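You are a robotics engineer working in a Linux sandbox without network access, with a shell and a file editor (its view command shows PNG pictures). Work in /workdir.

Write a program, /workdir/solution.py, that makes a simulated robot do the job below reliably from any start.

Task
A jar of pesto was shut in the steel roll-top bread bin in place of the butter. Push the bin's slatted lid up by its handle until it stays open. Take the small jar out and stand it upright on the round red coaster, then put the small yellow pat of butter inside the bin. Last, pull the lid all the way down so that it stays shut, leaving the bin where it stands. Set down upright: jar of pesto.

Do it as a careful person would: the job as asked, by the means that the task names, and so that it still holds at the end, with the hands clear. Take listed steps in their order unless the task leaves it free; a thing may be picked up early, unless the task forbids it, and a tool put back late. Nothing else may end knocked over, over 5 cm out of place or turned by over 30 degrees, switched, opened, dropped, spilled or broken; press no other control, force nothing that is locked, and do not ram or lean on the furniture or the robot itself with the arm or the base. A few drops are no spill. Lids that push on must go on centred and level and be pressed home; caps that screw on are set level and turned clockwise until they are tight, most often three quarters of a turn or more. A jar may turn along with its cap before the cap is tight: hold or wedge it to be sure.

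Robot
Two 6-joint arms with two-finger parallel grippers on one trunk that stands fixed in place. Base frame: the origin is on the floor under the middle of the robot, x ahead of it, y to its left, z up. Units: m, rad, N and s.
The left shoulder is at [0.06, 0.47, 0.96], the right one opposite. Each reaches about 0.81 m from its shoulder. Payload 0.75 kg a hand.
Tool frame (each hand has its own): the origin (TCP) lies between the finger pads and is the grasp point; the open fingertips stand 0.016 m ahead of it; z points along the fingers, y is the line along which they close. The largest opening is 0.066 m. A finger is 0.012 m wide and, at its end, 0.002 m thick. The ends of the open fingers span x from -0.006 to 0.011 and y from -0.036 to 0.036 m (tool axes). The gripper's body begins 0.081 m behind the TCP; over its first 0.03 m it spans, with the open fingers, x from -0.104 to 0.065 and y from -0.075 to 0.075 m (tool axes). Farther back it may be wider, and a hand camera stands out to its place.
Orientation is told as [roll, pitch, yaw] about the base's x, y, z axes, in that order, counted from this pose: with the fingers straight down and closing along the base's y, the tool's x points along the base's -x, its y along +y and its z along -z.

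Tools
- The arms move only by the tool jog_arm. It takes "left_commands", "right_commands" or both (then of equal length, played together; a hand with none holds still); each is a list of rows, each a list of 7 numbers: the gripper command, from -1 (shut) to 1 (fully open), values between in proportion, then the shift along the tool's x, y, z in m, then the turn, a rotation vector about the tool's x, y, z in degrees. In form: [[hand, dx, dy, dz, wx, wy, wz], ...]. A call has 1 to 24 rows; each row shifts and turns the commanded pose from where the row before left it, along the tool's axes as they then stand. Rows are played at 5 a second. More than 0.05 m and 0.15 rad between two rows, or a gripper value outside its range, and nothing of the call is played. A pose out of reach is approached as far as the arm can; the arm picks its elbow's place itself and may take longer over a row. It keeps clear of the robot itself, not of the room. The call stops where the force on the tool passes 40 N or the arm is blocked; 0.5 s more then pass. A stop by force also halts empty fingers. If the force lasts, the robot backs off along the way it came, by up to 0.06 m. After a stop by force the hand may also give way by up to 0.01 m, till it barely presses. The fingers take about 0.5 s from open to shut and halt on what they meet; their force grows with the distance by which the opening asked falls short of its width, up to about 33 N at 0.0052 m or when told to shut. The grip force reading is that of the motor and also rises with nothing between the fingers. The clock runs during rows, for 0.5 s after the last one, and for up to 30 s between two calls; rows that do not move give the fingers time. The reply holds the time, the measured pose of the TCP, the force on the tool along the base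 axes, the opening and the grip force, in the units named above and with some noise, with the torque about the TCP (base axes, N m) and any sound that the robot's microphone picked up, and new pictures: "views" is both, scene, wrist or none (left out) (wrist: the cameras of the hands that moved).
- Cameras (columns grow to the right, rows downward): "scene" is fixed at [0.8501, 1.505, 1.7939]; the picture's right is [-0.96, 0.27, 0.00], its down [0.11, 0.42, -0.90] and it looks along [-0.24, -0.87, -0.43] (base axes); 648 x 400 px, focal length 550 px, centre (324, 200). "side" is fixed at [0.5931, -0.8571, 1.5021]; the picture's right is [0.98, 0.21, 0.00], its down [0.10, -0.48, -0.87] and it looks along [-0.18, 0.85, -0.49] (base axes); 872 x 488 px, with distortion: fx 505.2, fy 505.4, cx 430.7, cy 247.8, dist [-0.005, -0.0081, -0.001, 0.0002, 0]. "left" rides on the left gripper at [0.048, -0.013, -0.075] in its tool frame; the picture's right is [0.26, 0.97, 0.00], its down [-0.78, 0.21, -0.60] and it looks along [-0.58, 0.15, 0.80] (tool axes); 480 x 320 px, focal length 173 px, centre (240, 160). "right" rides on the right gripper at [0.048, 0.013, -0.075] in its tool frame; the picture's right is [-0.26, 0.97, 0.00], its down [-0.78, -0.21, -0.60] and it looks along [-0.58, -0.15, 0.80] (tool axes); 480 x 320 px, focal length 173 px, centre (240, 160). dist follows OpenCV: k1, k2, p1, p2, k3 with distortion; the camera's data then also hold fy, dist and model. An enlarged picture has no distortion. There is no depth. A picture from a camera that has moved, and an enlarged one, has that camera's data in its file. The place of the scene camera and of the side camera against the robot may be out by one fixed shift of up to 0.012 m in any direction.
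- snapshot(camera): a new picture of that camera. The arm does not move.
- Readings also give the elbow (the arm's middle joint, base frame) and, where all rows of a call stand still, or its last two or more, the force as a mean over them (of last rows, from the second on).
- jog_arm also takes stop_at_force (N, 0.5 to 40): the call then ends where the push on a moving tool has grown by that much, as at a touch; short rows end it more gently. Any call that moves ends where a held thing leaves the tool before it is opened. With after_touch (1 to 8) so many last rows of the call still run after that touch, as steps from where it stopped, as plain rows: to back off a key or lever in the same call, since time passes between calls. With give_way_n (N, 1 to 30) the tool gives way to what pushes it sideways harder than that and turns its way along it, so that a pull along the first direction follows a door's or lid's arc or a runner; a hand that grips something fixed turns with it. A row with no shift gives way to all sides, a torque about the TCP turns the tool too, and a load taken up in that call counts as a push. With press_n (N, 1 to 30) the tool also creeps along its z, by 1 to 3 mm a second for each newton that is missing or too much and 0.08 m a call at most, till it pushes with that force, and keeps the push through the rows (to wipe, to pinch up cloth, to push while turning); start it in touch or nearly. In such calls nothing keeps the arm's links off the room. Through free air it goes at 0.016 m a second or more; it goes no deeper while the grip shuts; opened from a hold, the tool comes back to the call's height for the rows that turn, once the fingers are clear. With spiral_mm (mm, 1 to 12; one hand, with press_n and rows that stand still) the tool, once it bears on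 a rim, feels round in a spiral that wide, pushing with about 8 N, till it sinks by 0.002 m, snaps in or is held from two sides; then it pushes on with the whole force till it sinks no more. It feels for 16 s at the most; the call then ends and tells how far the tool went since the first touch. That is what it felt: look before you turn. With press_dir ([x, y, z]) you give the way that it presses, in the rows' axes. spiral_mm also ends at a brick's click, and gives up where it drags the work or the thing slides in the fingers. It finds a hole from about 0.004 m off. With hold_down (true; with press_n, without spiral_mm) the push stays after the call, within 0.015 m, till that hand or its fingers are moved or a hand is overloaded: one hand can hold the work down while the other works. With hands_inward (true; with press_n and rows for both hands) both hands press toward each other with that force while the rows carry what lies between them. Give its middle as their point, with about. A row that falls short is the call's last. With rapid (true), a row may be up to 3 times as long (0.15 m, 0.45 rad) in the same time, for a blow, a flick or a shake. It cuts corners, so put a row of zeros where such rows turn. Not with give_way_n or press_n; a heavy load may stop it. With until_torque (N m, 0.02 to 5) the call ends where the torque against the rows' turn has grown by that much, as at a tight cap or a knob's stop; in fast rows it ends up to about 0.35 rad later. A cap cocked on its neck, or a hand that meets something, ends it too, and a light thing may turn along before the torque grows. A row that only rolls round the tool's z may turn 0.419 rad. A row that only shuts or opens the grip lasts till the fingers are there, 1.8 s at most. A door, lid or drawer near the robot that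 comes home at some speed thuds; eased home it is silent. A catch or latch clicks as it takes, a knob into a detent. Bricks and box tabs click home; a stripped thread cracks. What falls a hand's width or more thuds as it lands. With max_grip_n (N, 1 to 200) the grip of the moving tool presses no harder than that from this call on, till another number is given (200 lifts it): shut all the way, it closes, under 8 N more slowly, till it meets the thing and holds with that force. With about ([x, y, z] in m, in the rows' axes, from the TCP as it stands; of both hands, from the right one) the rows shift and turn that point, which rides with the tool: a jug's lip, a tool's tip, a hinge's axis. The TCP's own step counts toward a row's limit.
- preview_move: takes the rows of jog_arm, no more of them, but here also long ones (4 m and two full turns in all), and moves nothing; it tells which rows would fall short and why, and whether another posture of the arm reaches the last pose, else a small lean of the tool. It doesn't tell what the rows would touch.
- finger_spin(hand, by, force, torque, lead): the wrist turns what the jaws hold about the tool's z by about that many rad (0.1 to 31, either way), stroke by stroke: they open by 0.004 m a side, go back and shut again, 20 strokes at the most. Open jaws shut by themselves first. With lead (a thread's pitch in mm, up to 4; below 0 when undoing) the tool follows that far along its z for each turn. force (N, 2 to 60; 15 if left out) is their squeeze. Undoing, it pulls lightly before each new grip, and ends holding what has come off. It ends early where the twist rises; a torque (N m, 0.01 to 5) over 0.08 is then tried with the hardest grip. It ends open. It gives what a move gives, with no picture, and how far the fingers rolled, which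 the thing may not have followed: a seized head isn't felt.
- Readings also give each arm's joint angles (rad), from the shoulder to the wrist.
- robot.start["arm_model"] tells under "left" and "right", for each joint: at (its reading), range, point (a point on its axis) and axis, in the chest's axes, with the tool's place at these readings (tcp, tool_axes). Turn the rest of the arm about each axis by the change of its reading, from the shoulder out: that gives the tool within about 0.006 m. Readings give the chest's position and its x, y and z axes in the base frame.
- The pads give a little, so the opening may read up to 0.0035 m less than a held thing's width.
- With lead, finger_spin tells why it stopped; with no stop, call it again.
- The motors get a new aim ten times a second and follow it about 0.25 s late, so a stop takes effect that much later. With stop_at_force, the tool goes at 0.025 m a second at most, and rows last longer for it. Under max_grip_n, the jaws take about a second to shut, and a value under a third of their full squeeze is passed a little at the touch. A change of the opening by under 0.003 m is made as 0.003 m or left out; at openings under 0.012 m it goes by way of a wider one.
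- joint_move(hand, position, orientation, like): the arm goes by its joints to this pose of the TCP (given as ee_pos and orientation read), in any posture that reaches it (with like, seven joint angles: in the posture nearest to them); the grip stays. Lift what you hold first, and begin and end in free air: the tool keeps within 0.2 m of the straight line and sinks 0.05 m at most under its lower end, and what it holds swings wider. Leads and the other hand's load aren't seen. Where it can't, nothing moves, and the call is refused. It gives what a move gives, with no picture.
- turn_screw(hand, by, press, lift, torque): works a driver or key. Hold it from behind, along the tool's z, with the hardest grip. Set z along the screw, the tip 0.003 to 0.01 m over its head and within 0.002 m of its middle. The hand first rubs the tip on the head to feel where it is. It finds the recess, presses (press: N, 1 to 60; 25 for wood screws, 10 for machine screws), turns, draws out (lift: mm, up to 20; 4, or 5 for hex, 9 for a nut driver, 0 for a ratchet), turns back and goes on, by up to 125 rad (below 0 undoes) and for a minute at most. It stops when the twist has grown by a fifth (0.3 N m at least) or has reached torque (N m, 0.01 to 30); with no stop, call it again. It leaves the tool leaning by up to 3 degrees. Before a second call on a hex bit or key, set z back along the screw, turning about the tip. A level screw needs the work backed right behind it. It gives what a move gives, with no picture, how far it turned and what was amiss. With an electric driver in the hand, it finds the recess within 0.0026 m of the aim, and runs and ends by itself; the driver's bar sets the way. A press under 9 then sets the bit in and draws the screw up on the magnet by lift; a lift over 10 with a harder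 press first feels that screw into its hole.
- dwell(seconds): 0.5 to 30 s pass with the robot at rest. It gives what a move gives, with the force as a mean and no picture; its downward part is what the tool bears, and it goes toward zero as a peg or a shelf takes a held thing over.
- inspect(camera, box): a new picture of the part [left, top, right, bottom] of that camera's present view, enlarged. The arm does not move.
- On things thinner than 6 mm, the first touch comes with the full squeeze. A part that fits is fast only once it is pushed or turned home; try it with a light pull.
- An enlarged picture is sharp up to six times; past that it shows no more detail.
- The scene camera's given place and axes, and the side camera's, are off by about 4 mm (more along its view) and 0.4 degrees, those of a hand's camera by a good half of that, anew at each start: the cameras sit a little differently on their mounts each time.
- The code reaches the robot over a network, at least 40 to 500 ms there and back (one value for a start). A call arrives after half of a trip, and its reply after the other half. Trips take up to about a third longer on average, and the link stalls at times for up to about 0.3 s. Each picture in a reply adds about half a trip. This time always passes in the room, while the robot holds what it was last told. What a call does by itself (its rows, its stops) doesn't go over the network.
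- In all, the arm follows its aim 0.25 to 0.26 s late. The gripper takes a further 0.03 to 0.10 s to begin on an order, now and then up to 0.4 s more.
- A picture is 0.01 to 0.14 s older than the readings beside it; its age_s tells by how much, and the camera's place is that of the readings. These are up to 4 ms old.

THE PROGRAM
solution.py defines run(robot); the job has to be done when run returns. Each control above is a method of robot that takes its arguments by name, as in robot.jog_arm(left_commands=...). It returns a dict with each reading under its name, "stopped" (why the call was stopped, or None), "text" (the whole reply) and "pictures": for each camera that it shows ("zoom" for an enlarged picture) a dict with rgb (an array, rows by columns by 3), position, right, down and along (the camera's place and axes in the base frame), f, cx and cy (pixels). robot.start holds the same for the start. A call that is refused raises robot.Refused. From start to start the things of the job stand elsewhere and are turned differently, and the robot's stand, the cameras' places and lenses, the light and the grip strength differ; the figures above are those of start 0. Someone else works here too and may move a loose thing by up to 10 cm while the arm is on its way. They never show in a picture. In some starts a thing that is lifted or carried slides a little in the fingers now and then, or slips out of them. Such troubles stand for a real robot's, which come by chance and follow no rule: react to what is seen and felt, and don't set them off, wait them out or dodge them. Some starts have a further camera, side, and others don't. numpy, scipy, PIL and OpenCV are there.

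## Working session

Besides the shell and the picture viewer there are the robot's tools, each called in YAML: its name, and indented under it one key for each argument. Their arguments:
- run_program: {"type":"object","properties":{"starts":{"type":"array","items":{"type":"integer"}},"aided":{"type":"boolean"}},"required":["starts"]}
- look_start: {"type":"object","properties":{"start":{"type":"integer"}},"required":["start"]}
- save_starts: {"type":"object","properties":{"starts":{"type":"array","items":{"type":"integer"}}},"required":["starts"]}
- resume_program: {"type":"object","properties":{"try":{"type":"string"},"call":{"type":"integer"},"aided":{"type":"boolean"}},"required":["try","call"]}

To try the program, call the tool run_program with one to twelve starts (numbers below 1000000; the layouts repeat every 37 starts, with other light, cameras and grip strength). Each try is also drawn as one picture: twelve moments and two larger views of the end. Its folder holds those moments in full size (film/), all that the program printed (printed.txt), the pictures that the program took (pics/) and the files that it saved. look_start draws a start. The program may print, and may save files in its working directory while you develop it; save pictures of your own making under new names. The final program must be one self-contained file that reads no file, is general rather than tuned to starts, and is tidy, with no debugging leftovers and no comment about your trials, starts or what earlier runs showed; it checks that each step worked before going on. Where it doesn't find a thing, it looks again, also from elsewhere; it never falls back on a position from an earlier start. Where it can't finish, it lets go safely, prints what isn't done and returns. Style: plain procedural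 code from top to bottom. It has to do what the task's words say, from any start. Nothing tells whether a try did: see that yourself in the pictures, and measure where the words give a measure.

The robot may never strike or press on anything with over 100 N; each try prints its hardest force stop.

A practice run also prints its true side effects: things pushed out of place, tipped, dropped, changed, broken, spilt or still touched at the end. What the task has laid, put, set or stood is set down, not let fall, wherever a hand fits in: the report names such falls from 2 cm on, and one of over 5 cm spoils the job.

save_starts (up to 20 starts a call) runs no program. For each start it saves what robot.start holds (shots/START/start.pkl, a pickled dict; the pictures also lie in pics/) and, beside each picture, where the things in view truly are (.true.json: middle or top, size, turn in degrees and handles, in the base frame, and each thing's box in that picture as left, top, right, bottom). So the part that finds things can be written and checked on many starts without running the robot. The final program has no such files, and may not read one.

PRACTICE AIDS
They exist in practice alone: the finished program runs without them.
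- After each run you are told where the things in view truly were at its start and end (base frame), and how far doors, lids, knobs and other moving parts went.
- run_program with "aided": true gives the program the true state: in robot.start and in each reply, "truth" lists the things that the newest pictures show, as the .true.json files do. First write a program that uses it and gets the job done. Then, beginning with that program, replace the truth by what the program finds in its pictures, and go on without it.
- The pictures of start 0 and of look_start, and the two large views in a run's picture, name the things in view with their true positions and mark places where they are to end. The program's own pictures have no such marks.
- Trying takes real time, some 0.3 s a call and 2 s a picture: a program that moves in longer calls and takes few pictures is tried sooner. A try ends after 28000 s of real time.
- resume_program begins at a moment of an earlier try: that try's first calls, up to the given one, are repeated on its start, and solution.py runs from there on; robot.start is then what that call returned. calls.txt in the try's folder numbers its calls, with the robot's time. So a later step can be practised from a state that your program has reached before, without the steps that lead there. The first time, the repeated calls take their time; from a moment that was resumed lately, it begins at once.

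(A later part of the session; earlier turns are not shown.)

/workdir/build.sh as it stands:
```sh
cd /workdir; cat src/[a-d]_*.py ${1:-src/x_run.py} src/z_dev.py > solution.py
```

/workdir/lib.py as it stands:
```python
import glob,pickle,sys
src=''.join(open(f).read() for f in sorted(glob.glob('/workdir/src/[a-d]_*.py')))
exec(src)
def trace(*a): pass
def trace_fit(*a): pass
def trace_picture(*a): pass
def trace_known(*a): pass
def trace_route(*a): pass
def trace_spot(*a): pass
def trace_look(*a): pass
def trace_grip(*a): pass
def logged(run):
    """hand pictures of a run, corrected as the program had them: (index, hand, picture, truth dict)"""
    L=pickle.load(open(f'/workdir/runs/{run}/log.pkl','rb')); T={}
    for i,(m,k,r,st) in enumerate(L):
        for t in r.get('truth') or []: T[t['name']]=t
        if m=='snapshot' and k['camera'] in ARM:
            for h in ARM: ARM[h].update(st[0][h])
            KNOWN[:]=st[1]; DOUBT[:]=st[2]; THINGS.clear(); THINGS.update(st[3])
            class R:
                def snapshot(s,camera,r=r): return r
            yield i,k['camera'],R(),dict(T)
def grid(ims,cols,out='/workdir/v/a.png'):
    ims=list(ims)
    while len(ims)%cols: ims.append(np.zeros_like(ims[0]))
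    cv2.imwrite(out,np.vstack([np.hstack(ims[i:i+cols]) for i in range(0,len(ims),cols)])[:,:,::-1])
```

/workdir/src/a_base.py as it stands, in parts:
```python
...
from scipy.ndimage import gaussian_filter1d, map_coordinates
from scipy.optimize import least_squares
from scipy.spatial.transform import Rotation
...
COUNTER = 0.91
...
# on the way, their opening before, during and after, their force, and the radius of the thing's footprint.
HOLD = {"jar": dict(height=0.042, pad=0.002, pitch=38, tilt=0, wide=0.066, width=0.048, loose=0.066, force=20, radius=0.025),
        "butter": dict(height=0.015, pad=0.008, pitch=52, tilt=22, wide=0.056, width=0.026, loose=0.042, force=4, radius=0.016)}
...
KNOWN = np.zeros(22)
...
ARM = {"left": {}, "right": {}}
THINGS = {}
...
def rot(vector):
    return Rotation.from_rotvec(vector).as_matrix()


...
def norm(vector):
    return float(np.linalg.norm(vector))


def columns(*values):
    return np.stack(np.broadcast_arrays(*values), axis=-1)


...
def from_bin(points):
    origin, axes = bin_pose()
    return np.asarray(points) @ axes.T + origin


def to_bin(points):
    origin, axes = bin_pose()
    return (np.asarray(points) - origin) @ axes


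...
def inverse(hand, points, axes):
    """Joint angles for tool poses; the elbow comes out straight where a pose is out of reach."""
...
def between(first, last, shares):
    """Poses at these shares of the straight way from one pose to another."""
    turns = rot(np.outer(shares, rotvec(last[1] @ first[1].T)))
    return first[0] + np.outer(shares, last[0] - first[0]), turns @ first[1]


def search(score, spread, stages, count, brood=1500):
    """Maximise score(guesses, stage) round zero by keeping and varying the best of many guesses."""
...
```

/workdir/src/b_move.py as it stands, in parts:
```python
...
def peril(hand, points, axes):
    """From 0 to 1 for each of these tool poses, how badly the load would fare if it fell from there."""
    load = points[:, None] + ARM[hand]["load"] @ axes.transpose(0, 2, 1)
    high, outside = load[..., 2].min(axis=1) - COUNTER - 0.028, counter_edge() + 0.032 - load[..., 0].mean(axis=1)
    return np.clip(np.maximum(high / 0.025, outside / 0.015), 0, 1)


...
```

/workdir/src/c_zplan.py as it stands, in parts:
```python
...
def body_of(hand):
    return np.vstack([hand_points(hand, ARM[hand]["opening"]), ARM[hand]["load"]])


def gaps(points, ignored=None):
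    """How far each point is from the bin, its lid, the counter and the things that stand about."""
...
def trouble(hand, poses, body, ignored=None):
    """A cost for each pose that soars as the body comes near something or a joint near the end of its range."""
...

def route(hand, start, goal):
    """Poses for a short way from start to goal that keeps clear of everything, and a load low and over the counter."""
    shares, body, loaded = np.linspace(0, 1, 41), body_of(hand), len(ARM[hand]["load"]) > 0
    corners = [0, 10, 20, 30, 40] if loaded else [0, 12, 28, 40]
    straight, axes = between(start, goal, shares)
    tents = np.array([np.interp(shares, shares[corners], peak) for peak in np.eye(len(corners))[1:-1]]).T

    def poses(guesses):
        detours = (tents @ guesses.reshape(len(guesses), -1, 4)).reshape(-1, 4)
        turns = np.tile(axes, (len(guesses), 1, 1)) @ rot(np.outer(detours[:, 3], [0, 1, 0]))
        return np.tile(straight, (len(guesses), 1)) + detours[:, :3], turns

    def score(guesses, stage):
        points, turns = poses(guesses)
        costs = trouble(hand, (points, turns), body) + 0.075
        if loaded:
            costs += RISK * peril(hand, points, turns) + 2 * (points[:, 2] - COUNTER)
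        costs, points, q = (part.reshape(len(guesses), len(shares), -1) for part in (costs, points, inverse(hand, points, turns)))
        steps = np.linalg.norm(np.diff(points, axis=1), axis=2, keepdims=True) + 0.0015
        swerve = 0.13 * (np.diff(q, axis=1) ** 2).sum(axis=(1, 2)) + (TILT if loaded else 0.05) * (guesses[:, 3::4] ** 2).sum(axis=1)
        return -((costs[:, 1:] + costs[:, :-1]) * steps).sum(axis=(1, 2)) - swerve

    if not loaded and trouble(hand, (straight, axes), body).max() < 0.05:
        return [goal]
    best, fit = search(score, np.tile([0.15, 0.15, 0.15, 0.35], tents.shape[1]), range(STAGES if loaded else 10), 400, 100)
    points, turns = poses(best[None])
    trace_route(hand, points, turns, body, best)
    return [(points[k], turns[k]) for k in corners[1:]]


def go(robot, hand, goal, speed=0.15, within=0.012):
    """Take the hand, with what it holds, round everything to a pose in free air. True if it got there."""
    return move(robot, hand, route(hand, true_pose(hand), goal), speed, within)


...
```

```bash
cd /workdir && cat > c25.py <<'E'
from lib import *
import lib,time
C=pickle.load(open('ends.pkl','rb'))
lib.RISK,lib.TILT,lib.STAGES=float(sys.argv[1]),float(sys.argv[2]),int(sys.argv[3]); R=[]
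for c in C:
    KNOWN[:]=c['known']; THINGS.clear(); THINGS.update(c['things']); h=c['h']; ARM[h].update(c['arm']); t=time.time()
    P=[c['a']]+route(h,c['a'],c['b']); t=time.time()-t
    pp=[between(x,y,np.linspace(0,1,30)) for x,y in zip(P,P[1:])]; p=np.vstack([x[0] for x in pp]); A=np.vstack([x[1] for x in pp])
    g=gaps(p[:,None]+body_of(h)@A.transpose(0,2,1)).min(1); q=inverse(h,p,A); ds=np.linalg.norm(np.diff(p,axis=0),axis=1)
    load=p[:,None]+ARM[h]['load']@A.transpose(0,2,1); hh=load[...,2].min(1)-COUNTER
    tilt=np.degrees(np.abs(np.arcsin(A[:,2,2])-np.arcsin(A[0,2,2]))).max()
    r=(1000*ds.sum(),1000*peril(h,p,A)[1:]@ds,1000*hh.max(),1000*g.min(),tilt,q[:,4].min(),np.abs(q[:,3]).max(),t)
    R.append((c['name'],r))
    if len(sys.argv)>4: print(c['i'],c['name'],h[0],'len %.0f exp %.0f h %.0f gap %.0f tilt %.0f wrist %.2f roll %.1f %.1fs'%r,np.round(to_bin(np.array([x[0] for x in P]))*1000).astype(int).tolist())
for n in('jar','butter'):
    X=np.array([r for k,r in R if k==n]); print(sys.argv[1:4],n,'mean',np.round(X.mean(0),1),'min gap %.0f max tilt %.0f min wrist %.2f'%(X[:,3].min(),X[:,4].max(),X[:,5].min()))
E
export OMP_NUM_THREADS=1; (python3 c25.py 0.8 0.6 10 > /tmp/a; python3 c25.py 0.8 0.6 20 >> /tmp/a) & python3 c25.py 0.8 0.6 14 v; wait; cat /tmp/a
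```

```text
0 jar r len 472 exp 392 h 143 gap 16 tilt 11 wrist 0.63 roll 1.6 2.9s [[-65, -75, 68], [-125, -186, 186], [-52, -275, 141], [-43, -291, 112], [84, -329, 64]]
0 butter r len 583 exp 155 h 48 gap 11 tilt 11 wrist 0.28 roll 0.8 2.1s [[68, -432, 45], [-6, -285, 51], [-42, -353, 39], [-162, -173, 69], [-70, -95, 42]]
1 jar l len 345 exp 269 h 69 gap 22 tilt 7 wrist 0.62 roll 1.5 2.4s [[-66, -68, 67], [-151, -102, 114], [-162, -173, 110], [-155, -253, 100], [-75, -272, 64]]
1 butter r len 529 exp 233 h 83 gap 13 tilt 17 wrist 0.49 roll 0.9 2.2s [[31, -529, 45], [-81, -352, 47], [-148, -285, 56], [-154, -201, 104], [-102, -103, 41]]
1 butter l len 193 exp 148 h 83 gap 20 tilt 8 wrist 0.60 roll 0.4 2.1s [[-104, -87, 53], [-135, -78, 97], [-142, -65, 105], [-129, -34, 94], [-61, -53, 43]]
2 jar l len 183 exp 113 h 53 gap 20 tilt 11 wrist 0.59 roll 0.7 2.3s [[-62, -66, 72], [-149, -45, 90], [-147, -46, 101], [-133, -66, 99], [-88, -80, 65]]
2 jar r len 435 exp 275 h 121 gap 16 tilt 9 wrist 0.60 roll 1.5 2.6s [[-103, -87, 69], [-131, -169, 166], [-107, -243, 148], [-107, -297, 77], [28, -304, 64]]
2 butter r len 348 exp 232 h 55 gap 17 tilt 15 wrist 0.55 roll 0.8 2.2s [[-72, -365, 46], [-158, -252, 47], [-170, -186, 74], [-134, -153, 76], [-76, -101, 42]]
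3 jar l len 363 exp 290 h 76 gap 21 tilt 5 wrist 0.39 roll 1.6 2.6s [[-66, -68, 67], [-143, -124, 121], [-159, -200, 119], [-151, -286, 96], [-80, -324, 64]]
3 butter r len 500 exp 441 h 113 gap 11 tilt 17 wrist 0.59 roll 1.1 2.2s [[54, -448, 45], [-18, -398, 105], [-88, -349, 136], [-169, -204, 72], [-102, -103, 41]]
3 butter l len 204 exp 133 h 71 gap 20 tilt 7 wrist 0.61 roll 0.5 2.4s [[-104, -85, 52], [-154, -47, 67], [-142, -66, 95], [-105, -68, 54], [-59, -59, 43]]
4 jar r len 450 exp 403 h 129 gap 12 tilt 3 wrist 0.46 roll 0.9 2.6s [[-63, -73, 71], [-137, -129, 172], [-67, -236, 165], [7, -249, 132], [84, -257, 64]]
4 butter r len 373 exp 165 h 47 gap 15 tilt 9 wrist 0.62 roll 0.4 2.0s [[-26, -345, 48], [-153, -197, 54], [-147, -157, 62], [-134, -153, 71], [-64, -60, 43]]
5 jar l len 183 exp 113 h 53 gap 20 tilt 11 wrist 0.59 roll 0.7 2.6s [[-62, -66, 72], [-149, -45, 90], [-147, -46, 101], [-133, -66, 99], [-88, -80, 65]]
5 jar r len 344 exp 240 h 47 gap 16 tilt 16 wrist 0.39 roll 1.4 2.6s [[-103, -88, 69], [-120, -65, 92], [-161, -214, 81], [-69, -260, 80], [-82, -305, 64]]
5 butter r len 538 exp 325 h 105 gap 16 tilt 16 wrist 0.36 roll 0.8 2.2s [[7, -504, 46], [-85, -404, 44], [-127, -377, 60], [-166, -202, 129], [-82, -101, 42]]
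7 jar r len 468 exp 378 h 136 gap 8 tilt 6 wrist 0.45 roll 0.9 2.4s [[-63, -73, 71], [-126, -170, 182], [-54, -263, 171], [24, -275, 81], [84, -310, 64]]
7 butter r len 527 exp 160 h 45 gap 12 tilt 13 wrist 0.50 roll 0.9 2.0s [[-40, -468, 47], [-101, -268, 46], [-90, -294, 48], [-152, -174, 70], [-65, -52, 43]]
8 jar l len 404 exp 2 h 30 gap 20 tilt 17 wrist 0.33 roll 1.2 2.4s [[-63, -69, 72], [-40, 35, 71], [-126, -55, 71], [-119, 16, 79], [-88, -80, 65]]
8 jar r len 431 exp 382 h 150 gap 13 tilt 5 wrist 0.38 roll 1.1 2.2s [[-102, -89, 69], [-140, -152, 126], [-59, -250, 195], [15, -243, 150], [77, -259, 64]]
8 butter r len 526 exp 454 h 102 gap 11 tilt 11 wrist 0.34 roll 1.1 2.0s [[-2, -512, 43], [-16, -422, 115], [-25, -379, 124], [-151, -157, 93], [-74, -103, 41]]
11 jar l len 327 exp 248 h 40 gap 21 tilt 11 wrist 0.63 roll 1.6 2.3s [[-66, -67, 68], [-172, -124, 78], [-192, -140, 77], [-166, -232, 83], [-87, -252, 64]]
11 butter r len 447 exp 391 h 118 gap 18 tilt 10 wrist 0.47 roll 1.1 2.2s [[-103, -471, 44], [-147, -415, 89], [-175, -287, 139], [-141, -170, 91], [-102, -103, 41]]
11 butter l len 197 exp 149 h 85 gap 20 tilt 12 wrist 0.63 roll 0.6 2.0s [[-103, -85, 52], [-148, -87, 99], [-140, -68, 106], [-128, -54, 89], [-59, -72, 43]]
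12 jar r len 400 exp 257 h 88 gap 10 tilt 17 wrist 0.31 roll 1.5 2.5s [[-65, -75, 68], [-118, -87, 65], [-150, -171, 100], [-55, -296, 133], [1, -305, 64]]
12 butter r len 469 exp 35 h 34 gap 9 tilt 10 wrist 0.62 roll 1.2 2.3s [[-60, -420, 45], [-117, -240, 44], [-141, -269, 48], [-147, -146, 56], [-70, -55, 42]]
13 jar r len 345 exp 107 h 45 gap 16 tilt 18 wrist 0.41 roll 1.2 2.3s [[-64, -73, 71], [-85, -30, 65], [-165, -184, 94], [-94, -250, 64], [-82, -265, 64]]
13 butter r len 520 exp 375 h 134 gap 12 tilt 13 wrist 0.72 roll 0.7 2.0s [[50, -361, 48], [-35, -305, 156], [-88, -279, 145], [-154, -171, 64], [-64, -40, 43]]
14 jar r len 476 exp 406 h 100 gap 11 tilt 15 wrist 0.36 roll 1.4 2.4s [[-65, -75, 68], [-139, -115, 101], [-135, -180, 128], [6, -341, 146], [58, -367, 64]]
14 butter r len 592 exp 324 h 118 gap 12 tilt 17 wrist 0.40 roll 0.9 2.2s [[66, -533, 47], [-22, -407, 52], [-64, -375, 51], [-164, -214, 141], [-75, -99, 42]]
17 butter r len 369 exp 0 h 26 gap 19 tilt 11 wrist 0.33 roll 0.4 2.0s [[56, -381, 47], [-22, -352, 49], [11, -498, 42], [-75, -505, 50], [-34, -530, 38]]
17 jar l len 293 exp 48 h 40 gap 17 tilt 14 wrist 0.54 roll 1.6 2.2s [[-63, -67, 72], [-105, 5, 74], [-102, -116, 67], [-127, -85, 87], [-88, -80, 65]]
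17 jar r len 378 exp 222 h 46 gap 13 tilt 7 wrist 0.60 roll 1.7 2.2s [[-102, -89, 68], [-187, -220, 91], [-88, -258, 70], [-89, -271, 70], [-28, -348, 64]]
17 butter r len 503 exp 347 h 52 gap 16 tilt 15 wrist 0.45 roll 0.8 2.2s [[-44, -536, 46], [-178, -325, 49], [-168, -257, 52], [-169, -198, 74], [-102, -103, 42]]
17 butter l len 199 exp 151 h 83 gap 19 tilt 12 wrist 0.62 roll 0.5 1.9s [[-103, -85, 52], [-149, -89, 97], [-142, -62, 104], [-132, -49, 90], [-64, -65, 43]]
19 jar l len 369 exp 279 h 61 gap 20 tilt 7 wrist 0.66 roll 1.5 2.2s [[-66, -68, 68], [-157, -97, 87], [-185, -153, 92], [-136, -268, 106], [-77, -299, 59]]
19 jar r len 385 exp 0 h 28 gap 25 tilt 12 wrist 0.51 roll 1.5 2.3s [[-80, -314, 66], [-80, -286, 75], [6, -390, 68], [-98, -356, 73], [13, -355, 64]]
19 butter r len 475 exp 204 h 52 gap 10 tilt 16 wrist 0.58 roll 0.8 2.2s [[33, -484, 46], [-70, -370, 45], [-147, -243, 58], [-169, -208, 74], [-102, -103, 42]]
19 butter l len 229 exp 181 h 94 gap 19 tilt 12 wrist 0.62 roll 0.5 2.0s [[-103, -86, 53], [-156, -106, 98], [-153, -72, 116], [-137, -71, 92], [-61, -67, 43]]
23 jar l len 369 exp 279 h 61 gap 20 tilt 7 wrist 0.66 roll 1.5 2.4s [[-66, -68, 68], [-157, -97, 87], [-185, -153, 92], [-136, -268, 106], [-77, -299, 59]]
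23 jar r len 265 exp 14 h 32 gap 25 tilt 9 wrist 0.34 roll 1.0 2.3s [[-90, -304, 65], [-67, -256, 75], [-28, -299, 77], [-47, -363, 75], [14, -302, 64]]
23 butter r len 553 exp 160 h 43 gap 14 tilt 19 wrist 0.67 roll 1.5 2.0s [[-64, -448, 42], [-110, -262, 46], [-80, -330, 43], [-160, -177, 64], [-81, -101, 41]]
29 jar l len 353 exp 276 h 91 gap 23 tilt 8 wrist 0.67 roll 1.1 2.4s [[-64, -69, 71], [-139, -110, 81], [-153, -206, 137], [-114, -261, 130], [-74, -300, 64]]
29 butter r len 380 exp 329 h 79 gap 16 tilt 18 wrist 0.40 roll 1.0 2.1s [[-96, -410, 44], [-161, -361, 74], [-164, -231, 101], [-157, -173, 88], [-102, -104, 40]]
29 butter l len 217 exp 163 h 80 gap 20 tilt 15 wrist 0.57 roll 0.6 2.1s [[-105, -86, 52], [-168, -81, 82], [-155, -60, 103], [-136, -55, 78], [-60, -59, 43]]
32 jar l len 340 exp 251 h 58 gap 15 tilt 8 wrist 0.62 roll 1.6 2.5s [[-66, -68, 68], [-148, -74, 102], [-176, -138, 93], [-135, -225, 93], [-61, -252, 64]]
32 butter r len 535 exp 225 h 35 gap 14 tilt 17 wrist 0.30 roll 1.8 2.1s [[1, -558, 43], [19, -496, 44], [-71, -358, 58], [-170, -196, 42], [-102, -104, 40]]
32 butter l len 233 exp 164 h 90 gap 16 tilt 8 wrist 0.61 roll 0.5 2.0s [[-104, -87, 53], [-156, -128, 92], [-136, -108, 112], [-118, -93, 61], [-61, -68, 43]]
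36 butter r len 285 exp 0 h 28 gap 19 tilt 18 wrist 0.54 roll 0.6 1.9s [[41, -324, 46], [23, -323, 50], [-20, -423, 43], [-81, -429, 51], [-35, -511, 38]]
36 jar r len 414 exp 325 h 71 gap 23 tilt 7 wrist 0.62 roll 1.5 2.4s [[-65, -75, 68], [-150, -101, 77], [-180, -173, 92], [-133, -306, 116], [-49, -331, 64]]
36 butter r len 530 exp 299 h 44 gap 13 tilt 12 wrist 0.46 roll 0.7 2.1s [[-47, -509, 46], [-133, -341, 42], [-186, -235, 40], [-144, -162, 66], [-67, -54, 42]]
['0.8', '0.6', '14'] jar mean [366.3 232.1  73.6  17.7  10.    0.5   1.3   2.4] min gap 8 max tilt 18 min wrist 0.31
['0.8', '0.6', '14'] butter mean [409.4 220.1  72.1  15.2  13.3   0.5   0.8   2.1] min gap 9 max tilt 19 min wrist 0.28
['0.8', '0.6', '10'] jar mean [368.7 234.4  74.   17.5  10.    0.5   1.3   1.9] min gap 8 max tilt 18 min wrist 0.31
['0.8', '0.6', '10'] butter mean [410.8 222.3  72.7  15.2  13.3   0.5   0.8   1.6] min gap 9 max tilt 19 min wrist 0.28
['0.8', '0.6', '20'] jar mean [365.9 231.6  73.5  17.8  10.    0.5   1.3   3.4] min gap 8 max tilt 18 min wrist 0.31
['0.8', '0.6', '20'] butter mean [409.2 219.8  72.   15.3  13.3   0.5   0.8   2.9] min gap 9 max tilt 19 min wrist 0.28
```

```bash
cd /workdir && python3 - <<'E'
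p='src/c_zplan.py'; s=open(p).read()
a=s.index("def route("); b=s.index("def go(")
s=s[:a]+'''def polish(score, guess, unit):
    """Climb from a guess along the slopes of a score that is below zero. Returns the top and its score."""
    def cost_and_slopes(values):
        costs = np.log(-score((values + 0.01 * np.eye(len(values) + 1, len(values), -1)) * unit, None))
        return costs[0], (costs[1:] - costs[0]) / 0.01

    top = minimize(cost_and_slopes, guess / unit, jac=True, method="L-BFGS-B", options={"maxfun": STAGES})
    return top.x * unit, -np.exp(top.fun)


def round_the_wall(points):
    """Shifts that bend four points of a straight way round the front of the bin's wall, if the way crosses it."""
    local = to_bin(points)
    side = np.sign(local[-1, 1] - local[0, 1])
    if (local[0, 1] + 0.183) * (local[-1, 1] + 0.183) > 0:
        return np.zeros((4, 3))
    bent = columns([-0.105, -0.157, -0.157, -0.105], side * np.array([-0.055, -0.022, 0.022, 0.055]) - 0.183, local[1:-1, 2])
    return from_bin(bent) - points[1:-1]


def route(hand, start, goal):
    """Poses for a short way from start to goal that keeps clear of everything, and a load low and over the counter."""
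    shares, body, loaded = np.linspace(0, 1, 41), body_of(hand), len(ARM[hand]["load"]) > 0
    corners = [0, 10, 17, 23, 30, 40] if loaded else [0, 12, 28, 40]
    straight, axes = between(start, goal, shares)
    tents = np.array([np.interp(shares, shares[corners], peak) for peak in np.eye(len(corners))[1:-1]]).T
    spread = np.tile([0.15, 0.15, 0.15, 0.35], tents.shape[1])

    def poses(guesses):
        detours = (tents @ guesses.reshape(len(guesses), -1, 4)).reshape(-1, 4)
        turns = np.tile(axes, (len(guesses), 1, 1)) @ rot(np.outer(detours[:, 3], [0, 1, 0]))
        return np.tile(straight, (len(guesses), 1)) + detours[:, :3], turns

    def score(guesses, stage):
        points, turns = poses(guesses)
        costs = trouble(hand, (points, turns), body) + 0.075
        if loaded:
            costs += RISK * peril(hand, points, turns) + 2 * (points[:, 2] - COUNTER)
        costs, points, q = (part.reshape(len(guesses), len(shares), -1) for part in (costs, points, inverse(hand, points, turns)))
        steps = np.linalg.norm(np.diff(points, axis=1), axis=2, keepdims=True) + 0.0015
        swerve = 0.13 * (np.diff(q, axis=1) ** 2).sum(axis=(1, 2)) + (TILT if loaded else 0.05) * (guesses[:, 3::4] ** 2).sum(axis=1)
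        return -((costs[:, 1:] + costs[:, :-1]) * steps).sum(axis=(1, 2)) - swerve

    if trouble(hand, (straight, axes), body).max() < 0.05 and not (loaded and peril(hand, straight, axes).max() > 0.5):
        return [goal]
    best, fit = search(score, spread, range(10), 400, 100)
    if loaded:
        low = np.c_[round_the_wall(straight[corners]), np.zeros(4)].ravel()
        tops = [polish(score, guess, spread / 10) for guess in (low, best)]
        best, fit = max(tops, key=lambda top: top[1])
        trace("tops", [round(top[1], 2) for top in tops])
    points, turns = poses(best[None])
    trace_route(hand, points, turns, body, best)
    return [(points[k], turns[k]) for k in corners[1:]]


'''+s[b:]
open(p,'w').write(s)
p='src/a_base.py'; s=open(p).read()
s=s.replace("import least_squares","import least_squares, minimize")
open(p,'w').write(s)
E
sed -i 's/^lib.RISK/TT=[]; lib.trace=lambda *a:TT.append(a[1])\nlib.RISK/; s/np.round(to_bin(np.array(\[x\[0\] for x in P\]))\*1000).astype(int).tolist())/str(TT and TT.pop()).replace("np.float64",""),str(np.round(to_bin(np.array([x[0] for x in P]))*1000).astype(int).tolist()).replace(", ",","))/' c25.py
export OMP_NUM_THREADS=1; (python3 c25.py 0.8 0.6 100 > /tmp/a) & python3 c25.py 0.8 0.6 40 v; wait; cat /tmp/a
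```

```text
0 jar r len 441 exp 156 h 41 gap 14 tilt 2 wrist 0.63 roll 1.3 3.7s [(-0.57), (-0.59)] [[-65,-75,68],[-98,-114,71],[-151,-157,84],[-154,-204,85],[-97,-253,72],[84,-329,64]]
0 butter r len 468 exp 130 h 43 gap 13 tilt 11 wrist 0.52 roll 0.8 3.0s [(-0.52), (-0.54)] [[68,-432,45],[-81,-253,45],[-147,-210,60],[-152,-167,65],[-95,-117,48],[-70,-95,42]]
1 jar l len 279 exp 156 h 42 gap 14 tilt 2 wrist 0.62 roll 1.5 3.3s [(-0.5), (-0.5)] [[-66,-68,67],[-99,-114,71],[-153,-162,86],[-152,-209,85],[-99,-254,71],[-75,-272,64]]
1 butter r len 511 exp 229 h 30 gap 15 tilt 17 wrist 0.46 roll 0.9 3.4s [(-0.74), (-0.86)] [[31,-529,45],[-166,-247,47],[-157,-173,50],[-146,-154,52],[-112,-124,52],[-102,-103,41]]
1 butter l len 57 exp 0 h 31 gap 20 tilt 1 wrist 0.60 roll 0.4 2.8s [(-0.05), (-0.05)] [[-104,-87,53],[-98,-82,48],[-86,-73,49],[-80,-68,49],[-74,-63,49],[-61,-53,43]]
2 jar l len 31 exp 0 h 29 gap 20 tilt 0 wrist 0.59 roll 0.7 3.6s [(-0.05), (-0.05)] [[-62,-66,72],[-69,-70,71],[-74,-73,71],[-78,-75,71],[-80,-76,71],[-88,-80,65]]
2 jar r len 350 exp 156 h 40 gap 14 tilt 2 wrist 0.60 roll 1.3 3.7s [(-0.52), (-0.54)] [[-103,-87,69],[-105,-116,72],[-151,-157,84],[-154,-205,84],[-98,-251,71],[28,-304,64]]
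2 butter r len 329 exp 133 h 47 gap 14 tilt 15 wrist 0.51 roll 0.8 3.4s [(-0.49), (-0.5)] [[-72,-365,46],[-101,-243,49],[-150,-200,68],[-148,-165,68],[-111,-124,53],[-76,-101,42]]
3 jar l len 315 exp 164 h 44 gap 12 tilt 3 wrist 0.39 roll 1.6 3.8s [(-0.58), (-0.59)] [[-66,-68,67],[-99,-117,72],[-151,-160,88],[-151,-206,87],[-98,-277,71],[-80,-324,64]]
3 butter r len 461 exp 344 h 96 gap 13 tilt 17 wrist 0.59 roll 1.0 3.2s [(-1.01), (-0.94)] [[54,-448,45],[9,-412,51],[-39,-333,117],[-111,-239,112],[-141,-174,95],[-102,-103,41]]
3 butter l len 55 exp 0 h 31 gap 20 tilt 1 wrist 0.53 roll 0.5 3.3s [(-0.06), (-0.06)] [[-104,-85,52],[-93,-80,48],[-81,-75,49],[-77,-72,49],[-72,-69,49],[-59,-59,43]]
4 jar r len 415 exp 145 h 51 gap 13 tilt 12 wrist 0.46 roll 0.9 3.6s [(-0.65), (-0.69)] [[-63,-73,71],[-93,-106,72],[-145,-157,96],[-145,-202,97],[-90,-248,73],[84,-257,64]]
4 butter r len 372 exp 135 h 42 gap 13 tilt 6 wrist 0.59 roll 0.5 2.8s [(-0.46), (-0.47)] [[-26,-345,48],[-84,-250,44],[-141,-215,61],[-153,-170,65],[-103,-119,52],[-64,-60,43]]
5 jar l len 31 exp 0 h 29 gap 20 tilt 0 wrist 0.59 roll 0.7 3.5s [(-0.05), (-0.05)] [[-62,-66,72],[-69,-70,71],[-74,-73,71],[-78,-75,71],[-80,-76,71],[-88,-80,65]]
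5 jar r len 267 exp 148 h 60 gap 13 tilt 13 wrist 0.42 roll 1.4 3.5s [(-0.64), (-0.63)] [[-103,-88,69],[-104,-106,76],[-143,-162,107],[-138,-203,104],[-87,-253,70],[-82,-305,64]]
5 butter r len 495 exp 257 h 38 gap 14 tilt 16 wrist 0.49 roll 0.9 3.2s [(-1.02), (-0.75)] [[7,-504,46],[-81,-395,49],[-143,-333,48],[-158,-258,50],[-152,-164,61],[-82,-101,42]]
7 jar r len 426 exp 145 h 53 gap 14 tilt 12 wrist 0.46 roll 0.9 3.5s [(-0.66), (-0.69)] [[-63,-73,71],[-94,-107,72],[-144,-158,99],[-146,-199,99],[-91,-250,75],[84,-310,64]]
7 butter r len 480 exp 136 h 41 gap 14 tilt 3 wrist 0.54 roll 0.6 3.5s [(-0.5), (-0.51)] [[-40,-468,47],[-100,-245,48],[-145,-210,60],[-152,-167,63],[-102,-118,51],[-65,-52,43]]
8 jar l len 30 exp 0 h 29 gap 20 tilt 0 wrist 0.62 roll 0.8 3.5s [(-0.05), (-0.05)] [[-63,-69,72],[-69,-72,71],[-74,-75,71],[-78,-76,71],[-79,-77,71],[-88,-80,65]]
8 jar r len 371 exp 147 h 51 gap 14 tilt 15 wrist 0.43 roll 1.1 4.1s [(-0.69), (-0.7)] [[-102,-89,69],[-113,-105,72],[-150,-168,97],[-140,-209,94],[-64,-251,71],[77,-259,64]]
8 butter r len 518 exp 136 h 37 gap 12 tilt 10 wrist 0.43 roll 1.1 3.1s [(-0.69), (-0.67)] [[-2,-512,43],[-3,-384,51],[-43,-275,47],[-156,-200,58],[-149,-156,57],[-74,-103,41]]
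11 jar l len 260 exp 155 h 41 gap 14 tilt 2 wrist 0.63 roll 1.6 3.4s [(-0.48), (-0.49)] [[-66,-67,68],[-98,-113,71],[-154,-162,84],[-151,-211,83],[-105,-244,71],[-87,-252,64]]
11 butter r len 409 exp 224 h 37 gap 15 tilt 10 wrist 0.40 roll 1.1 3.7s [(-0.74), (-0.75)] [[-103,-471,44],[-105,-332,51],[-163,-249,56],[-152,-161,58],[-111,-123,51],[-102,-103,41]]
11 butter l len 48 exp 0 h 31 gap 20 tilt 1 wrist 0.52 roll 0.6 3.3s [(-0.06), (-0.06)] [[-103,-85,52],[-90,-83,48],[-80,-81,49],[-78,-80,49],[-76,-79,49],[-59,-72,43]]
12 jar r len 347 exp 35 h 38 gap 12 tilt 19 wrist 0.37 roll 1.5 3.7s [(-0.6), (-0.59)] [[-65,-75,68],[-121,-121,73],[-132,-130,77],[-147,-183,87],[-112,-252,73],[1,-305,64]]
12 butter r len 412 exp 20 h 33 gap 10 tilt 9 wrist 0.62 roll 0.9 3.1s [(-0.26), (-0.29)] [[-60,-420,45],[-128,-265,46],[-143,-230,48],[-150,-174,54],[-118,-96,46],[-70,-55,42]]
13 jar r len 262 exp 50 h 48 gap 11 tilt 11 wrist 0.40 roll 1.2 3.8s [(-0.43), (-0.44)] [[-64,-73,71],[-129,-127,74],[-144,-168,95],[-140,-211,85],[-126,-235,72],[-82,-265,64]]
13 butter r len 482 exp 273 h 100 gap 11 tilt 6 wrist 0.70 roll 0.6 3.0s [(-0.84), (-0.81)] [[50,-361,48],[26,-322,51],[-58,-258,123],[-144,-195,101],[-138,-141,52],[-64,-40,43]]
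14 jar r len 428 exp 147 h 49 gap 15 tilt 20 wrist 0.40 roll 1.4 3.5s [(-0.85), (-0.83)] [[-65,-75,68],[-112,-119,74],[-141,-148,94],[-147,-193,98],[-57,-277,70],[58,-367,64]]
14 butter r len 544 exp 130 h 41 gap 13 tilt 17 wrist 0.57 roll 0.9 3.3s [(-0.56), (-0.56)] [[66,-533,47],[-80,-257,44],[-147,-209,60],[-153,-167,64],[-95,-116,49],[-75,-99,42]]
17 butter r len 176 exp 0 h 26 gap 19 tilt 4 wrist 0.61 roll 0.3 3.5s [(-0.09), (-0.09)] [[56,-381,47],[38,-414,46],[23,-441,46],[7,-467,46],[-13,-500,47],[-34,-530,38]]
17 jar l len 30 exp 0 h 29 gap 20 tilt 0 wrist 0.62 roll 1.0 4.0s [(-0.05), (-0.05)] [[-63,-67,72],[-70,-71,71],[-75,-74,71],[-79,-76,71],[-79,-76,71],[-88,-80,65]]
17 jar r len 331 exp 157 h 41 gap 14 tilt 2 wrist 0.60 roll 1.5 3.6s [(-0.51), (-0.53)] [[-102,-89,68],[-105,-114,72],[-153,-160,85],[-152,-207,84],[-98,-250,71],[-28,-348,64]]
17 butter r len 487 exp 143 h 51 gap 11 tilt 15 wrist 0.49 roll 0.8 3.2s [(-0.6), (-0.57)] [[-44,-536,46],[-79,-473,49],[-107,-305,47],[-103,-257,50],[-156,-185,73],[-102,-103,42]]
17 butter l len 47 exp 0 h 31 gap 19 tilt 2 wrist 0.54 roll 0.5 2.9s [(-0.05), (-0.06)] [[-103,-85,52],[-95,-82,48],[-85,-77,50],[-81,-76,50],[-79,-74,50],[-64,-65,43]]
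19 jar l len 300 exp 157 h 43 gap 14 tilt 2 wrist 0.66 roll 1.5 3.6s [(-0.5), (-0.5)] [[-66,-68,68],[-99,-115,72],[-152,-160,85],[-152,-206,86],[-98,-258,71],[-77,-299,59]]
19 jar r len 102 exp 0 h 23 gap 25 tilt 0 wrist 0.63 roll 0.9 0.0s [] [[-80,-314,66],[13,-355,64]]
19 butter r len 472 exp 140 h 38 gap 13 tilt 16 wrist 0.58 roll 0.9 3.1s [(-0.57), (-0.5)] [[33,-484,46],[-60,-381,48],[-72,-277,43],[-147,-208,58],[-154,-171,61],[-102,-103,42]]
19 butter l len 49 exp 0 h 32 gap 19 tilt 3 wrist 0.55 roll 0.5 2.7s [(-0.06), (-0.06)] [[-103,-86,53],[-95,-84,48],[-83,-79,49],[-79,-77,50],[-76,-76,50],[-61,-67,43]]
23 jar l len 300 exp 157 h 43 gap 14 tilt 2 wrist 0.66 roll 1.5 3.6s [(-0.5), (-0.5)] [[-66,-68,68],[-99,-115,72],[-152,-160,85],[-152,-206,86],[-98,-258,71],[-77,-299,59]]
23 jar r len 107 exp 0 h 28 gap 25 tilt 3 wrist 0.37 roll 1.0 3.9s [(-0.13), (-0.13)] [[-90,-304,65],[-30,-297,72],[-22,-298,72],[-22,-298,72],[-22,-297,72],[14,-302,64]]
23 butter r len 411 exp 133 h 39 gap 13 tilt 9 wrist 0.69 roll 1.3 3.1s [(-0.46), (-0.46)] [[-64,-448,42],[-75,-373,44],[-90,-262,44],[-152,-204,58],[-151,-164,60],[-81,-101,41]]
29 jar l len 303 exp 159 h 36 gap 14 tilt 2 wrist 0.65 roll 1.2 3.9s [(-0.49), (-0.49)] [[-64,-69,71],[-86,-104,70],[-153,-159,78],[-154,-208,80],[-96,-257,71],[-74,-300,64]]
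29 butter r len 346 exp 252 h 51 gap 14 tilt 18 wrist 0.44 roll 1.0 4.1s [(-0.8), (-0.8)] [[-96,-410,44],[-100,-368,49],[-141,-318,60],[-151,-177,72],[-127,-137,67],[-102,-104,40]]
29 butter l len 54 exp 1 h 31 gap 20 tilt 1 wrist 0.47 roll 0.6 3.4s [(-0.07), (-0.07)] [[-105,-86,52],[-89,-79,48],[-82,-76,49],[-81,-76,49],[-77,-72,49],[-60,-59,43]]
32 jar l len 284 exp 154 h 45 gap 13 tilt 1 wrist 0.62 roll 1.6 3.5s [(-0.49), (-0.5)] [[-66,-68,68],[-91,-108,71],[-151,-159,88],[-151,-209,87],[-99,-248,71],[-61,-252,64]]
32 butter r len 520 exp 187 h 32 gap 14 tilt 16 wrist 0.47 roll 1.0 3.2s [(-0.75), (-0.75)] [[1,-558,43],[3,-464,49],[-150,-224,48],[-156,-175,53],[-144,-152,54],[-102,-104,40]]
32 butter l len 50 exp 1 h 31 gap 20 tilt 1 wrist 0.51 roll 0.5 3.7s [(-0.06), (-0.06)] [[-104,-87,53],[-94,-83,48],[-84,-80,49],[-81,-79,49],[-77,-77,49],[-61,-68,43]]
36 butter r len 202 exp 0 h 25 gap 19 tilt 5 wrist 0.57 roll 0.3 2.9s [(-0.1), (-0.1)] [[41,-324,46],[26,-363,45],[14,-395,46],[2,-425,46],[-14,-465,48],[-35,-511,38]]
36 jar r len 337 exp 154 h 45 gap 13 tilt 2 wrist 0.62 roll 1.5 3.7s [(-0.51), (-0.52)] [[-65,-75,68],[-99,-114,71],[-152,-159,88],[-150,-208,88],[-89,-259,68],[-49,-331,64]]
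36 butter r len 521 exp 143 h 39 gap 15 tilt 12 wrist 0.46 roll 0.9 3.1s [(-0.67), (-0.56)] [[-47,-509,46],[-108,-371,44],[-109,-239,50],[-152,-208,54],[-154,-171,61],[-67,-54,42]]
['0.8', '0.6', '40'] jar mean [264.5 106.   40.6  15.6   5.2   0.5   1.2   3.5] min gap 11 max tilt 20 min wrist 0.37
['0.8', '0.6', '40'] butter mean [332.4 116.5  40.9  15.3   9.    0.5   0.7   3.2] min gap 10 max tilt 18 min wrist 0.40
['0.8', '0.6', '100'] jar mean [264.9 105.9  40.5  15.7   5.3   0.5   1.2   4.9] min gap 11 max tilt 20 min wrist 0.37
['0.8', '0.6', '100'] butter mean [331.8 115.9  41.   15.3   9.    0.5   0.7   4.3] min gap 10 max tilt 18 min wrist 0.40
```

```bash
cd /workdir && python3 - <<'E'
p='src/c_zplan.py'; s=open(p).read()
a=s.index("def polish("); b=s.index("def route(")
s=s[:a]+'''def polish(score, guess, unit):
    """Climb from a guess along the slopes of a score that stays below zero."""
    def cost_and_slopes(values):
        costs = np.log(-score((values + 0.01 * np.eye(len(values) + 1, len(values), -1)) * unit, None))
        return costs[0], (costs[1:] - costs[0]) / 0.01

    return unit * minimize(cost_and_slopes, guess / unit, jac=True, method="L-BFGS-B", options={"maxfun": 60}).x


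'''+s[b:]
a=s.index("    best, fit = search(score, spread, range(10), 400, 100)"); b=s.index("    points, turns = poses(best[None])")
s=s[:a]+'''    best = search(score, spread, range(10), 400, 100)[0]
    if loaded:
        best = polish(score, best, spread / 10)
'''+s[b:]
s=s.replace("RISK *","0.55 *").replace("(TILT if","(0.6 if")
open(p,'w').write(s)
p='src/a_base.py'; s=open(p).read()
s=s.replace("force=20,","force=40,")
open(p,'w').write(s)
E
export OMP_NUM_THREADS=1; python3 c25.py 0 0 0 v | cut -c1-75 | awk '{printf "%s%s", $0, (NR%2?"   ||  ":"\n")}'; sh build.sh
```

```text
0 jar r len 451 exp 169 h 38 gap 12 tilt 5 wrist 0.57 roll 1.3 3.2s [] [[-6   ||  0 butter r len 472 exp 133 h 41 gap 14 tilt 11 wrist 0.51 roll 0.9 2.9s [] 
1 jar l len 283 exp 161 h 39 gap 15 tilt 2 wrist 0.61 roll 1.6 3.3s [] [[-6   ||  1 butter r len 505 exp 228 h 31 gap 15 tilt 17 wrist 0.49 roll 0.9 2.8s [] 
1 butter l len 56 exp 0 h 31 gap 20 tilt 1 wrist 0.60 roll 0.4 2.7s [] [[-1   ||  2 jar l len 32 exp 0 h 29 gap 20 tilt 1 wrist 0.59 roll 0.7 3.1s [] [[-62,-
2 jar r len 346 exp 175 h 36 gap 16 tilt 2 wrist 0.59 roll 1.3 3.8s [] [[-1   ||  2 butter r len 333 exp 138 h 46 gap 15 tilt 15 wrist 0.50 roll 0.8 2.8s [] 
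3 jar l len 317 exp 176 h 34 gap 13 tilt 3 wrist 0.39 roll 1.6 3.0s [] [[-6   ||  3 butter r len 461 exp 351 h 97 gap 14 tilt 17 wrist 0.59 roll 0.9 2.6s [] 
3 butter l len 54 exp 0 h 31 gap 20 tilt 1 wrist 0.53 roll 0.5 2.7s [] [[-1   ||  4 jar r len 423 exp 155 h 44 gap 16 tilt 11 wrist 0.43 roll 0.9 3.1s [] [[-
4 butter r len 369 exp 142 h 38 gap 14 tilt 6 wrist 0.57 roll 0.5 2.8s [] [   ||  5 jar l len 32 exp 0 h 29 gap 20 tilt 1 wrist 0.59 roll 0.7 3.0s [] [[-62,-
5 jar r len 265 exp 154 h 59 gap 14 tilt 13 wrist 0.41 roll 1.4 3.3s [] [[-   ||  5 butter r len 498 exp 263 h 32 gap 15 tilt 16 wrist 0.50 roll 0.9 2.6s [] 
7 jar r len 429 exp 157 h 36 gap 15 tilt 11 wrist 0.43 roll 0.9 3.2s [] [[-   ||  7 butter r len 485 exp 153 h 38 gap 13 tilt 2 wrist 0.54 roll 0.5 3.1s [] [
8 jar l len 30 exp 0 h 29 gap 20 tilt 0 wrist 0.62 roll 0.8 3.0s [] [[-63,-   ||  8 jar r len 371 exp 151 h 50 gap 15 tilt 15 wrist 0.42 roll 1.1 2.9s [] [[-
8 butter r len 521 exp 140 h 40 gap 13 tilt 10 wrist 0.44 roll 1.1 2.5s []    ||  11 jar l len 263 exp 161 h 32 gap 15 tilt 2 wrist 0.63 roll 1.6 3.0s [] [[-
11 butter r len 414 exp 228 h 32 gap 18 tilt 10 wrist 0.42 roll 1.1 2.6s []   ||  11 butter l len 48 exp 1 h 31 gap 20 tilt 1 wrist 0.51 roll 0.6 2.7s [] [[-
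12 jar r len 347 exp 47 h 40 gap 13 tilt 19 wrist 0.38 roll 1.5 3.1s [] [[-   ||  12 butter r len 413 exp 28 h 33 gap 10 tilt 9 wrist 0.55 roll 0.9 2.6s [] [
13 jar r len 264 exp 55 h 47 gap 12 tilt 11 wrist 0.42 roll 1.2 3.2s [] [[-   ||  13 butter r len 477 exp 306 h 104 gap 13 tilt 6 wrist 0.71 roll 0.6 2.9s []
14 jar r len 429 exp 153 h 45 gap 16 tilt 19 wrist 0.40 roll 1.4 3.3s [] [[   ||  14 butter r len 546 exp 142 h 37 gap 8 tilt 17 wrist 0.45 roll 0.9 2.8s [] 
17 butter r len 176 exp 0 h 26 gap 19 tilt 4 wrist 0.61 roll 0.3 2.6s [] [[   ||  17 jar l len 30 exp 0 h 29 gap 20 tilt 1 wrist 0.61 roll 1.0 2.7s [] [[-63,
17 jar r len 333 exp 165 h 35 gap 16 tilt 2 wrist 0.60 roll 1.5 2.9s [] [[-   ||  17 butter r len 487 exp 144 h 39 gap 14 tilt 15 wrist 0.47 roll 0.8 2.5s []
17 butter l len 46 exp 0 h 31 gap 19 tilt 2 wrist 0.54 roll 0.5 2.8s [] [[-   ||  19 jar l len 299 exp 161 h 40 gap 15 tilt 3 wrist 0.66 roll 1.5 2.8s [] [[-
19 jar r len 102 exp 0 h 23 gap 25 tilt 0 wrist 0.63 roll 0.9 0.0s [] [[-80   ||  19 butter r len 470 exp 144 h 35 gap 14 tilt 16 wrist 0.57 roll 0.9 2.5s []
19 butter l len 48 exp 0 h 32 gap 19 tilt 3 wrist 0.54 roll 0.5 2.5s [] [[-   ||  23 jar l len 299 exp 161 h 40 gap 15 tilt 3 wrist 0.66 roll 1.5 3.0s [] [[-
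23 jar r len 106 exp 0 h 28 gap 25 tilt 3 wrist 0.37 roll 1.0 2.9s [] [[-90   ||  23 butter r len 418 exp 136 h 40 gap 14 tilt 9 wrist 0.69 roll 1.2 2.4s [] 
29 jar l len 305 exp 164 h 32 gap 16 tilt 1 wrist 0.67 roll 1.2 3.1s [] [[-   ||  29 butter r len 342 exp 280 h 39 gap 15 tilt 18 wrist 0.45 roll 1.0 2.4s []
29 butter l len 54 exp 1 h 31 gap 20 tilt 1 wrist 0.46 roll 0.6 2.6s [] [[-   ||  32 jar l len 285 exp 160 h 34 gap 15 tilt 2 wrist 0.62 roll 1.6 3.0s [] [[-
32 butter r len 526 exp 192 h 35 gap 16 tilt 16 wrist 0.47 roll 1.0 3.0s []   ||  32 butter l len 49 exp 1 h 31 gap 20 tilt 1 wrist 0.51 roll 0.5 2.5s [] [[-
36 butter r len 202 exp 0 h 25 gap 19 tilt 5 wrist 0.57 roll 0.3 2.4s [] [[   ||  36 jar r len 337 exp 164 h 35 gap 15 tilt 2 wrist 0.60 roll 1.5 3.0s [] [[-
36 butter r len 519 exp 146 h 37 gap 14 tilt 12 wrist 0.46 roll 0.9 3.0s []   ||  ['0', '0', '0'] jar mean [265.8 112.   36.7  16.5   5.5   0.5   1.2   2.9] 
['0', '0', '0'] butter mean [333.  122.   39.3  15.7   8.9   0.5   0.7   2.   ||  
```

```bash
cd /workdir && python3 - <<'E'
p='src/c_zplan.py'; s=open(p).read()
s=s.replace('''    shares, body, loaded = np.linspace(0, 1, 41), body_of(hand), len(ARM[hand]["load"]) > 0
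    corners = [0, 10, 17, 23, 30, 40] if loaded else [0, 12, 28, 40]
''','''    body, loaded = body_of(hand), len(ARM[hand]["load"]) > 0
    corners = [0, 18, 27, 33, 42, 60] if loaded else [0, 9, 21, 30]
    shares = np.linspace(0, 1, corners[-1] + 1)
''')
s=s.replace("keepdims=True) + 0.0015","keepdims=True) + 0.06 / len(shares)")
s=s.replace('''        swerve = 0.13 * (np.diff(q, axis=1) ** 2).sum(axis=(1, 2)) + (0.6 if loaded else 0.05) * (guesses[:, 3::4] ** 2).sum(axis=1)
        return -((costs[:, 1:] + costs[:, :-1]) * steps).sum(axis=(1, 2)) - swerve
''','''        swerve = len(shares) / 300 * (np.diff(q, axis=1) ** 2).sum(axis=(1, 2))
        tilt = (0.6 if loaded else 0.05) * (guesses[:, 3::4] ** 2).sum(axis=1)
        return -((costs[:, 1:] + costs[:, :-1]) * steps).sum(axis=(1, 2)) - swerve - tilt
''')
open(p,'w').write(s)
E
export OMP_NUM_THREADS=1; python3 c25.py 0 0 0; sh build.sh; sed -n '/^def route/,/^def go/p' solution.py
```

```text
['0', '0', '0'] jar mean [266.  111.9  37.1  16.3   5.5   0.5   1.2   4.6] min gap 13 max tilt 21 min wrist 0.36
['0', '0', '0'] butter mean [332.2 124.4  43.7  15.5   9.    0.5   0.7   4. ] min gap 10 max tilt 18 min wrist 0.41
def route(hand, start, goal):
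    """Poses for a short way from start to goal that keeps clear of everything, and a load low and over the counter."""
    body, loaded = body_of(hand), len(ARM[hand]["load"]) > 0
    corners = [0, 18, 27, 33, 42, 60] if loaded else [0, 9, 21, 30]
    shares = np.linspace(0, 1, corners[-1] + 1)
    straight, axes = between(start, goal, shares)
    tents = np.array([np.interp(shares, shares[corners], peak) for peak in np.eye(len(corners))[1:-1]]).T
    spread = np.tile([0.15, 0.15, 0.15, 0.35], tents.shape[1])

    def poses(guesses):
        detours = (tents @ guesses.reshape(len(guesses), -1, 4)).reshape(-1, 4)
        turns = np.tile(axes, (len(guesses), 1, 1)) @ rot(np.outer(detours[:, 3], [0, 1, 0]))
        return np.tile(straight, (len(guesses), 1)) + detours[:, :3], turns

    def score(guesses, stage):
        points, turns = poses(guesses)
        costs = trouble(hand, (points, turns), body) + 0.075
        if loaded:
            costs += 0.55 * peril(hand, points, turns) + 2 * (points[:, 2] - COUNTER)
        costs, points, q = (part.reshape(len(guesses), len(shares), -1) for part in (costs, points, inverse(hand, points, turns)))
        steps = np.linalg.norm(np.diff(points, axis=1), axis=2, keepdims=True) + 0.06 / len(shares)
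        swerve = len(shares) / 300 * (np.diff(q, axis=1) ** 2).sum(axis=(1, 2))
        tilt = (0.6 if loaded else 0.05) * (guesses[:, 3::4] ** 2).sum(axis=1)
        return -((costs[:, 1:] + costs[:, :-1]) * steps).sum(axis=(1, 2)) - swerve - tilt

    if trouble(hand, (straight, axes), body).max() < 0.05 and not (loaded and peril(hand, straight, axes).max() > 0.5):
        return [goal]
    best = search(score, spread, range(10), 400, 100)[0]
    if loaded:
        best = polish(score, best, spread / 10)
    points, turns = poses(best[None])
    trace_route(hand, points, turns, body, best)
    return [(points[k], turns[k]) for k in corners[1:]]


def go(robot, hand, goal, speed=0.15, within=0.012):
```

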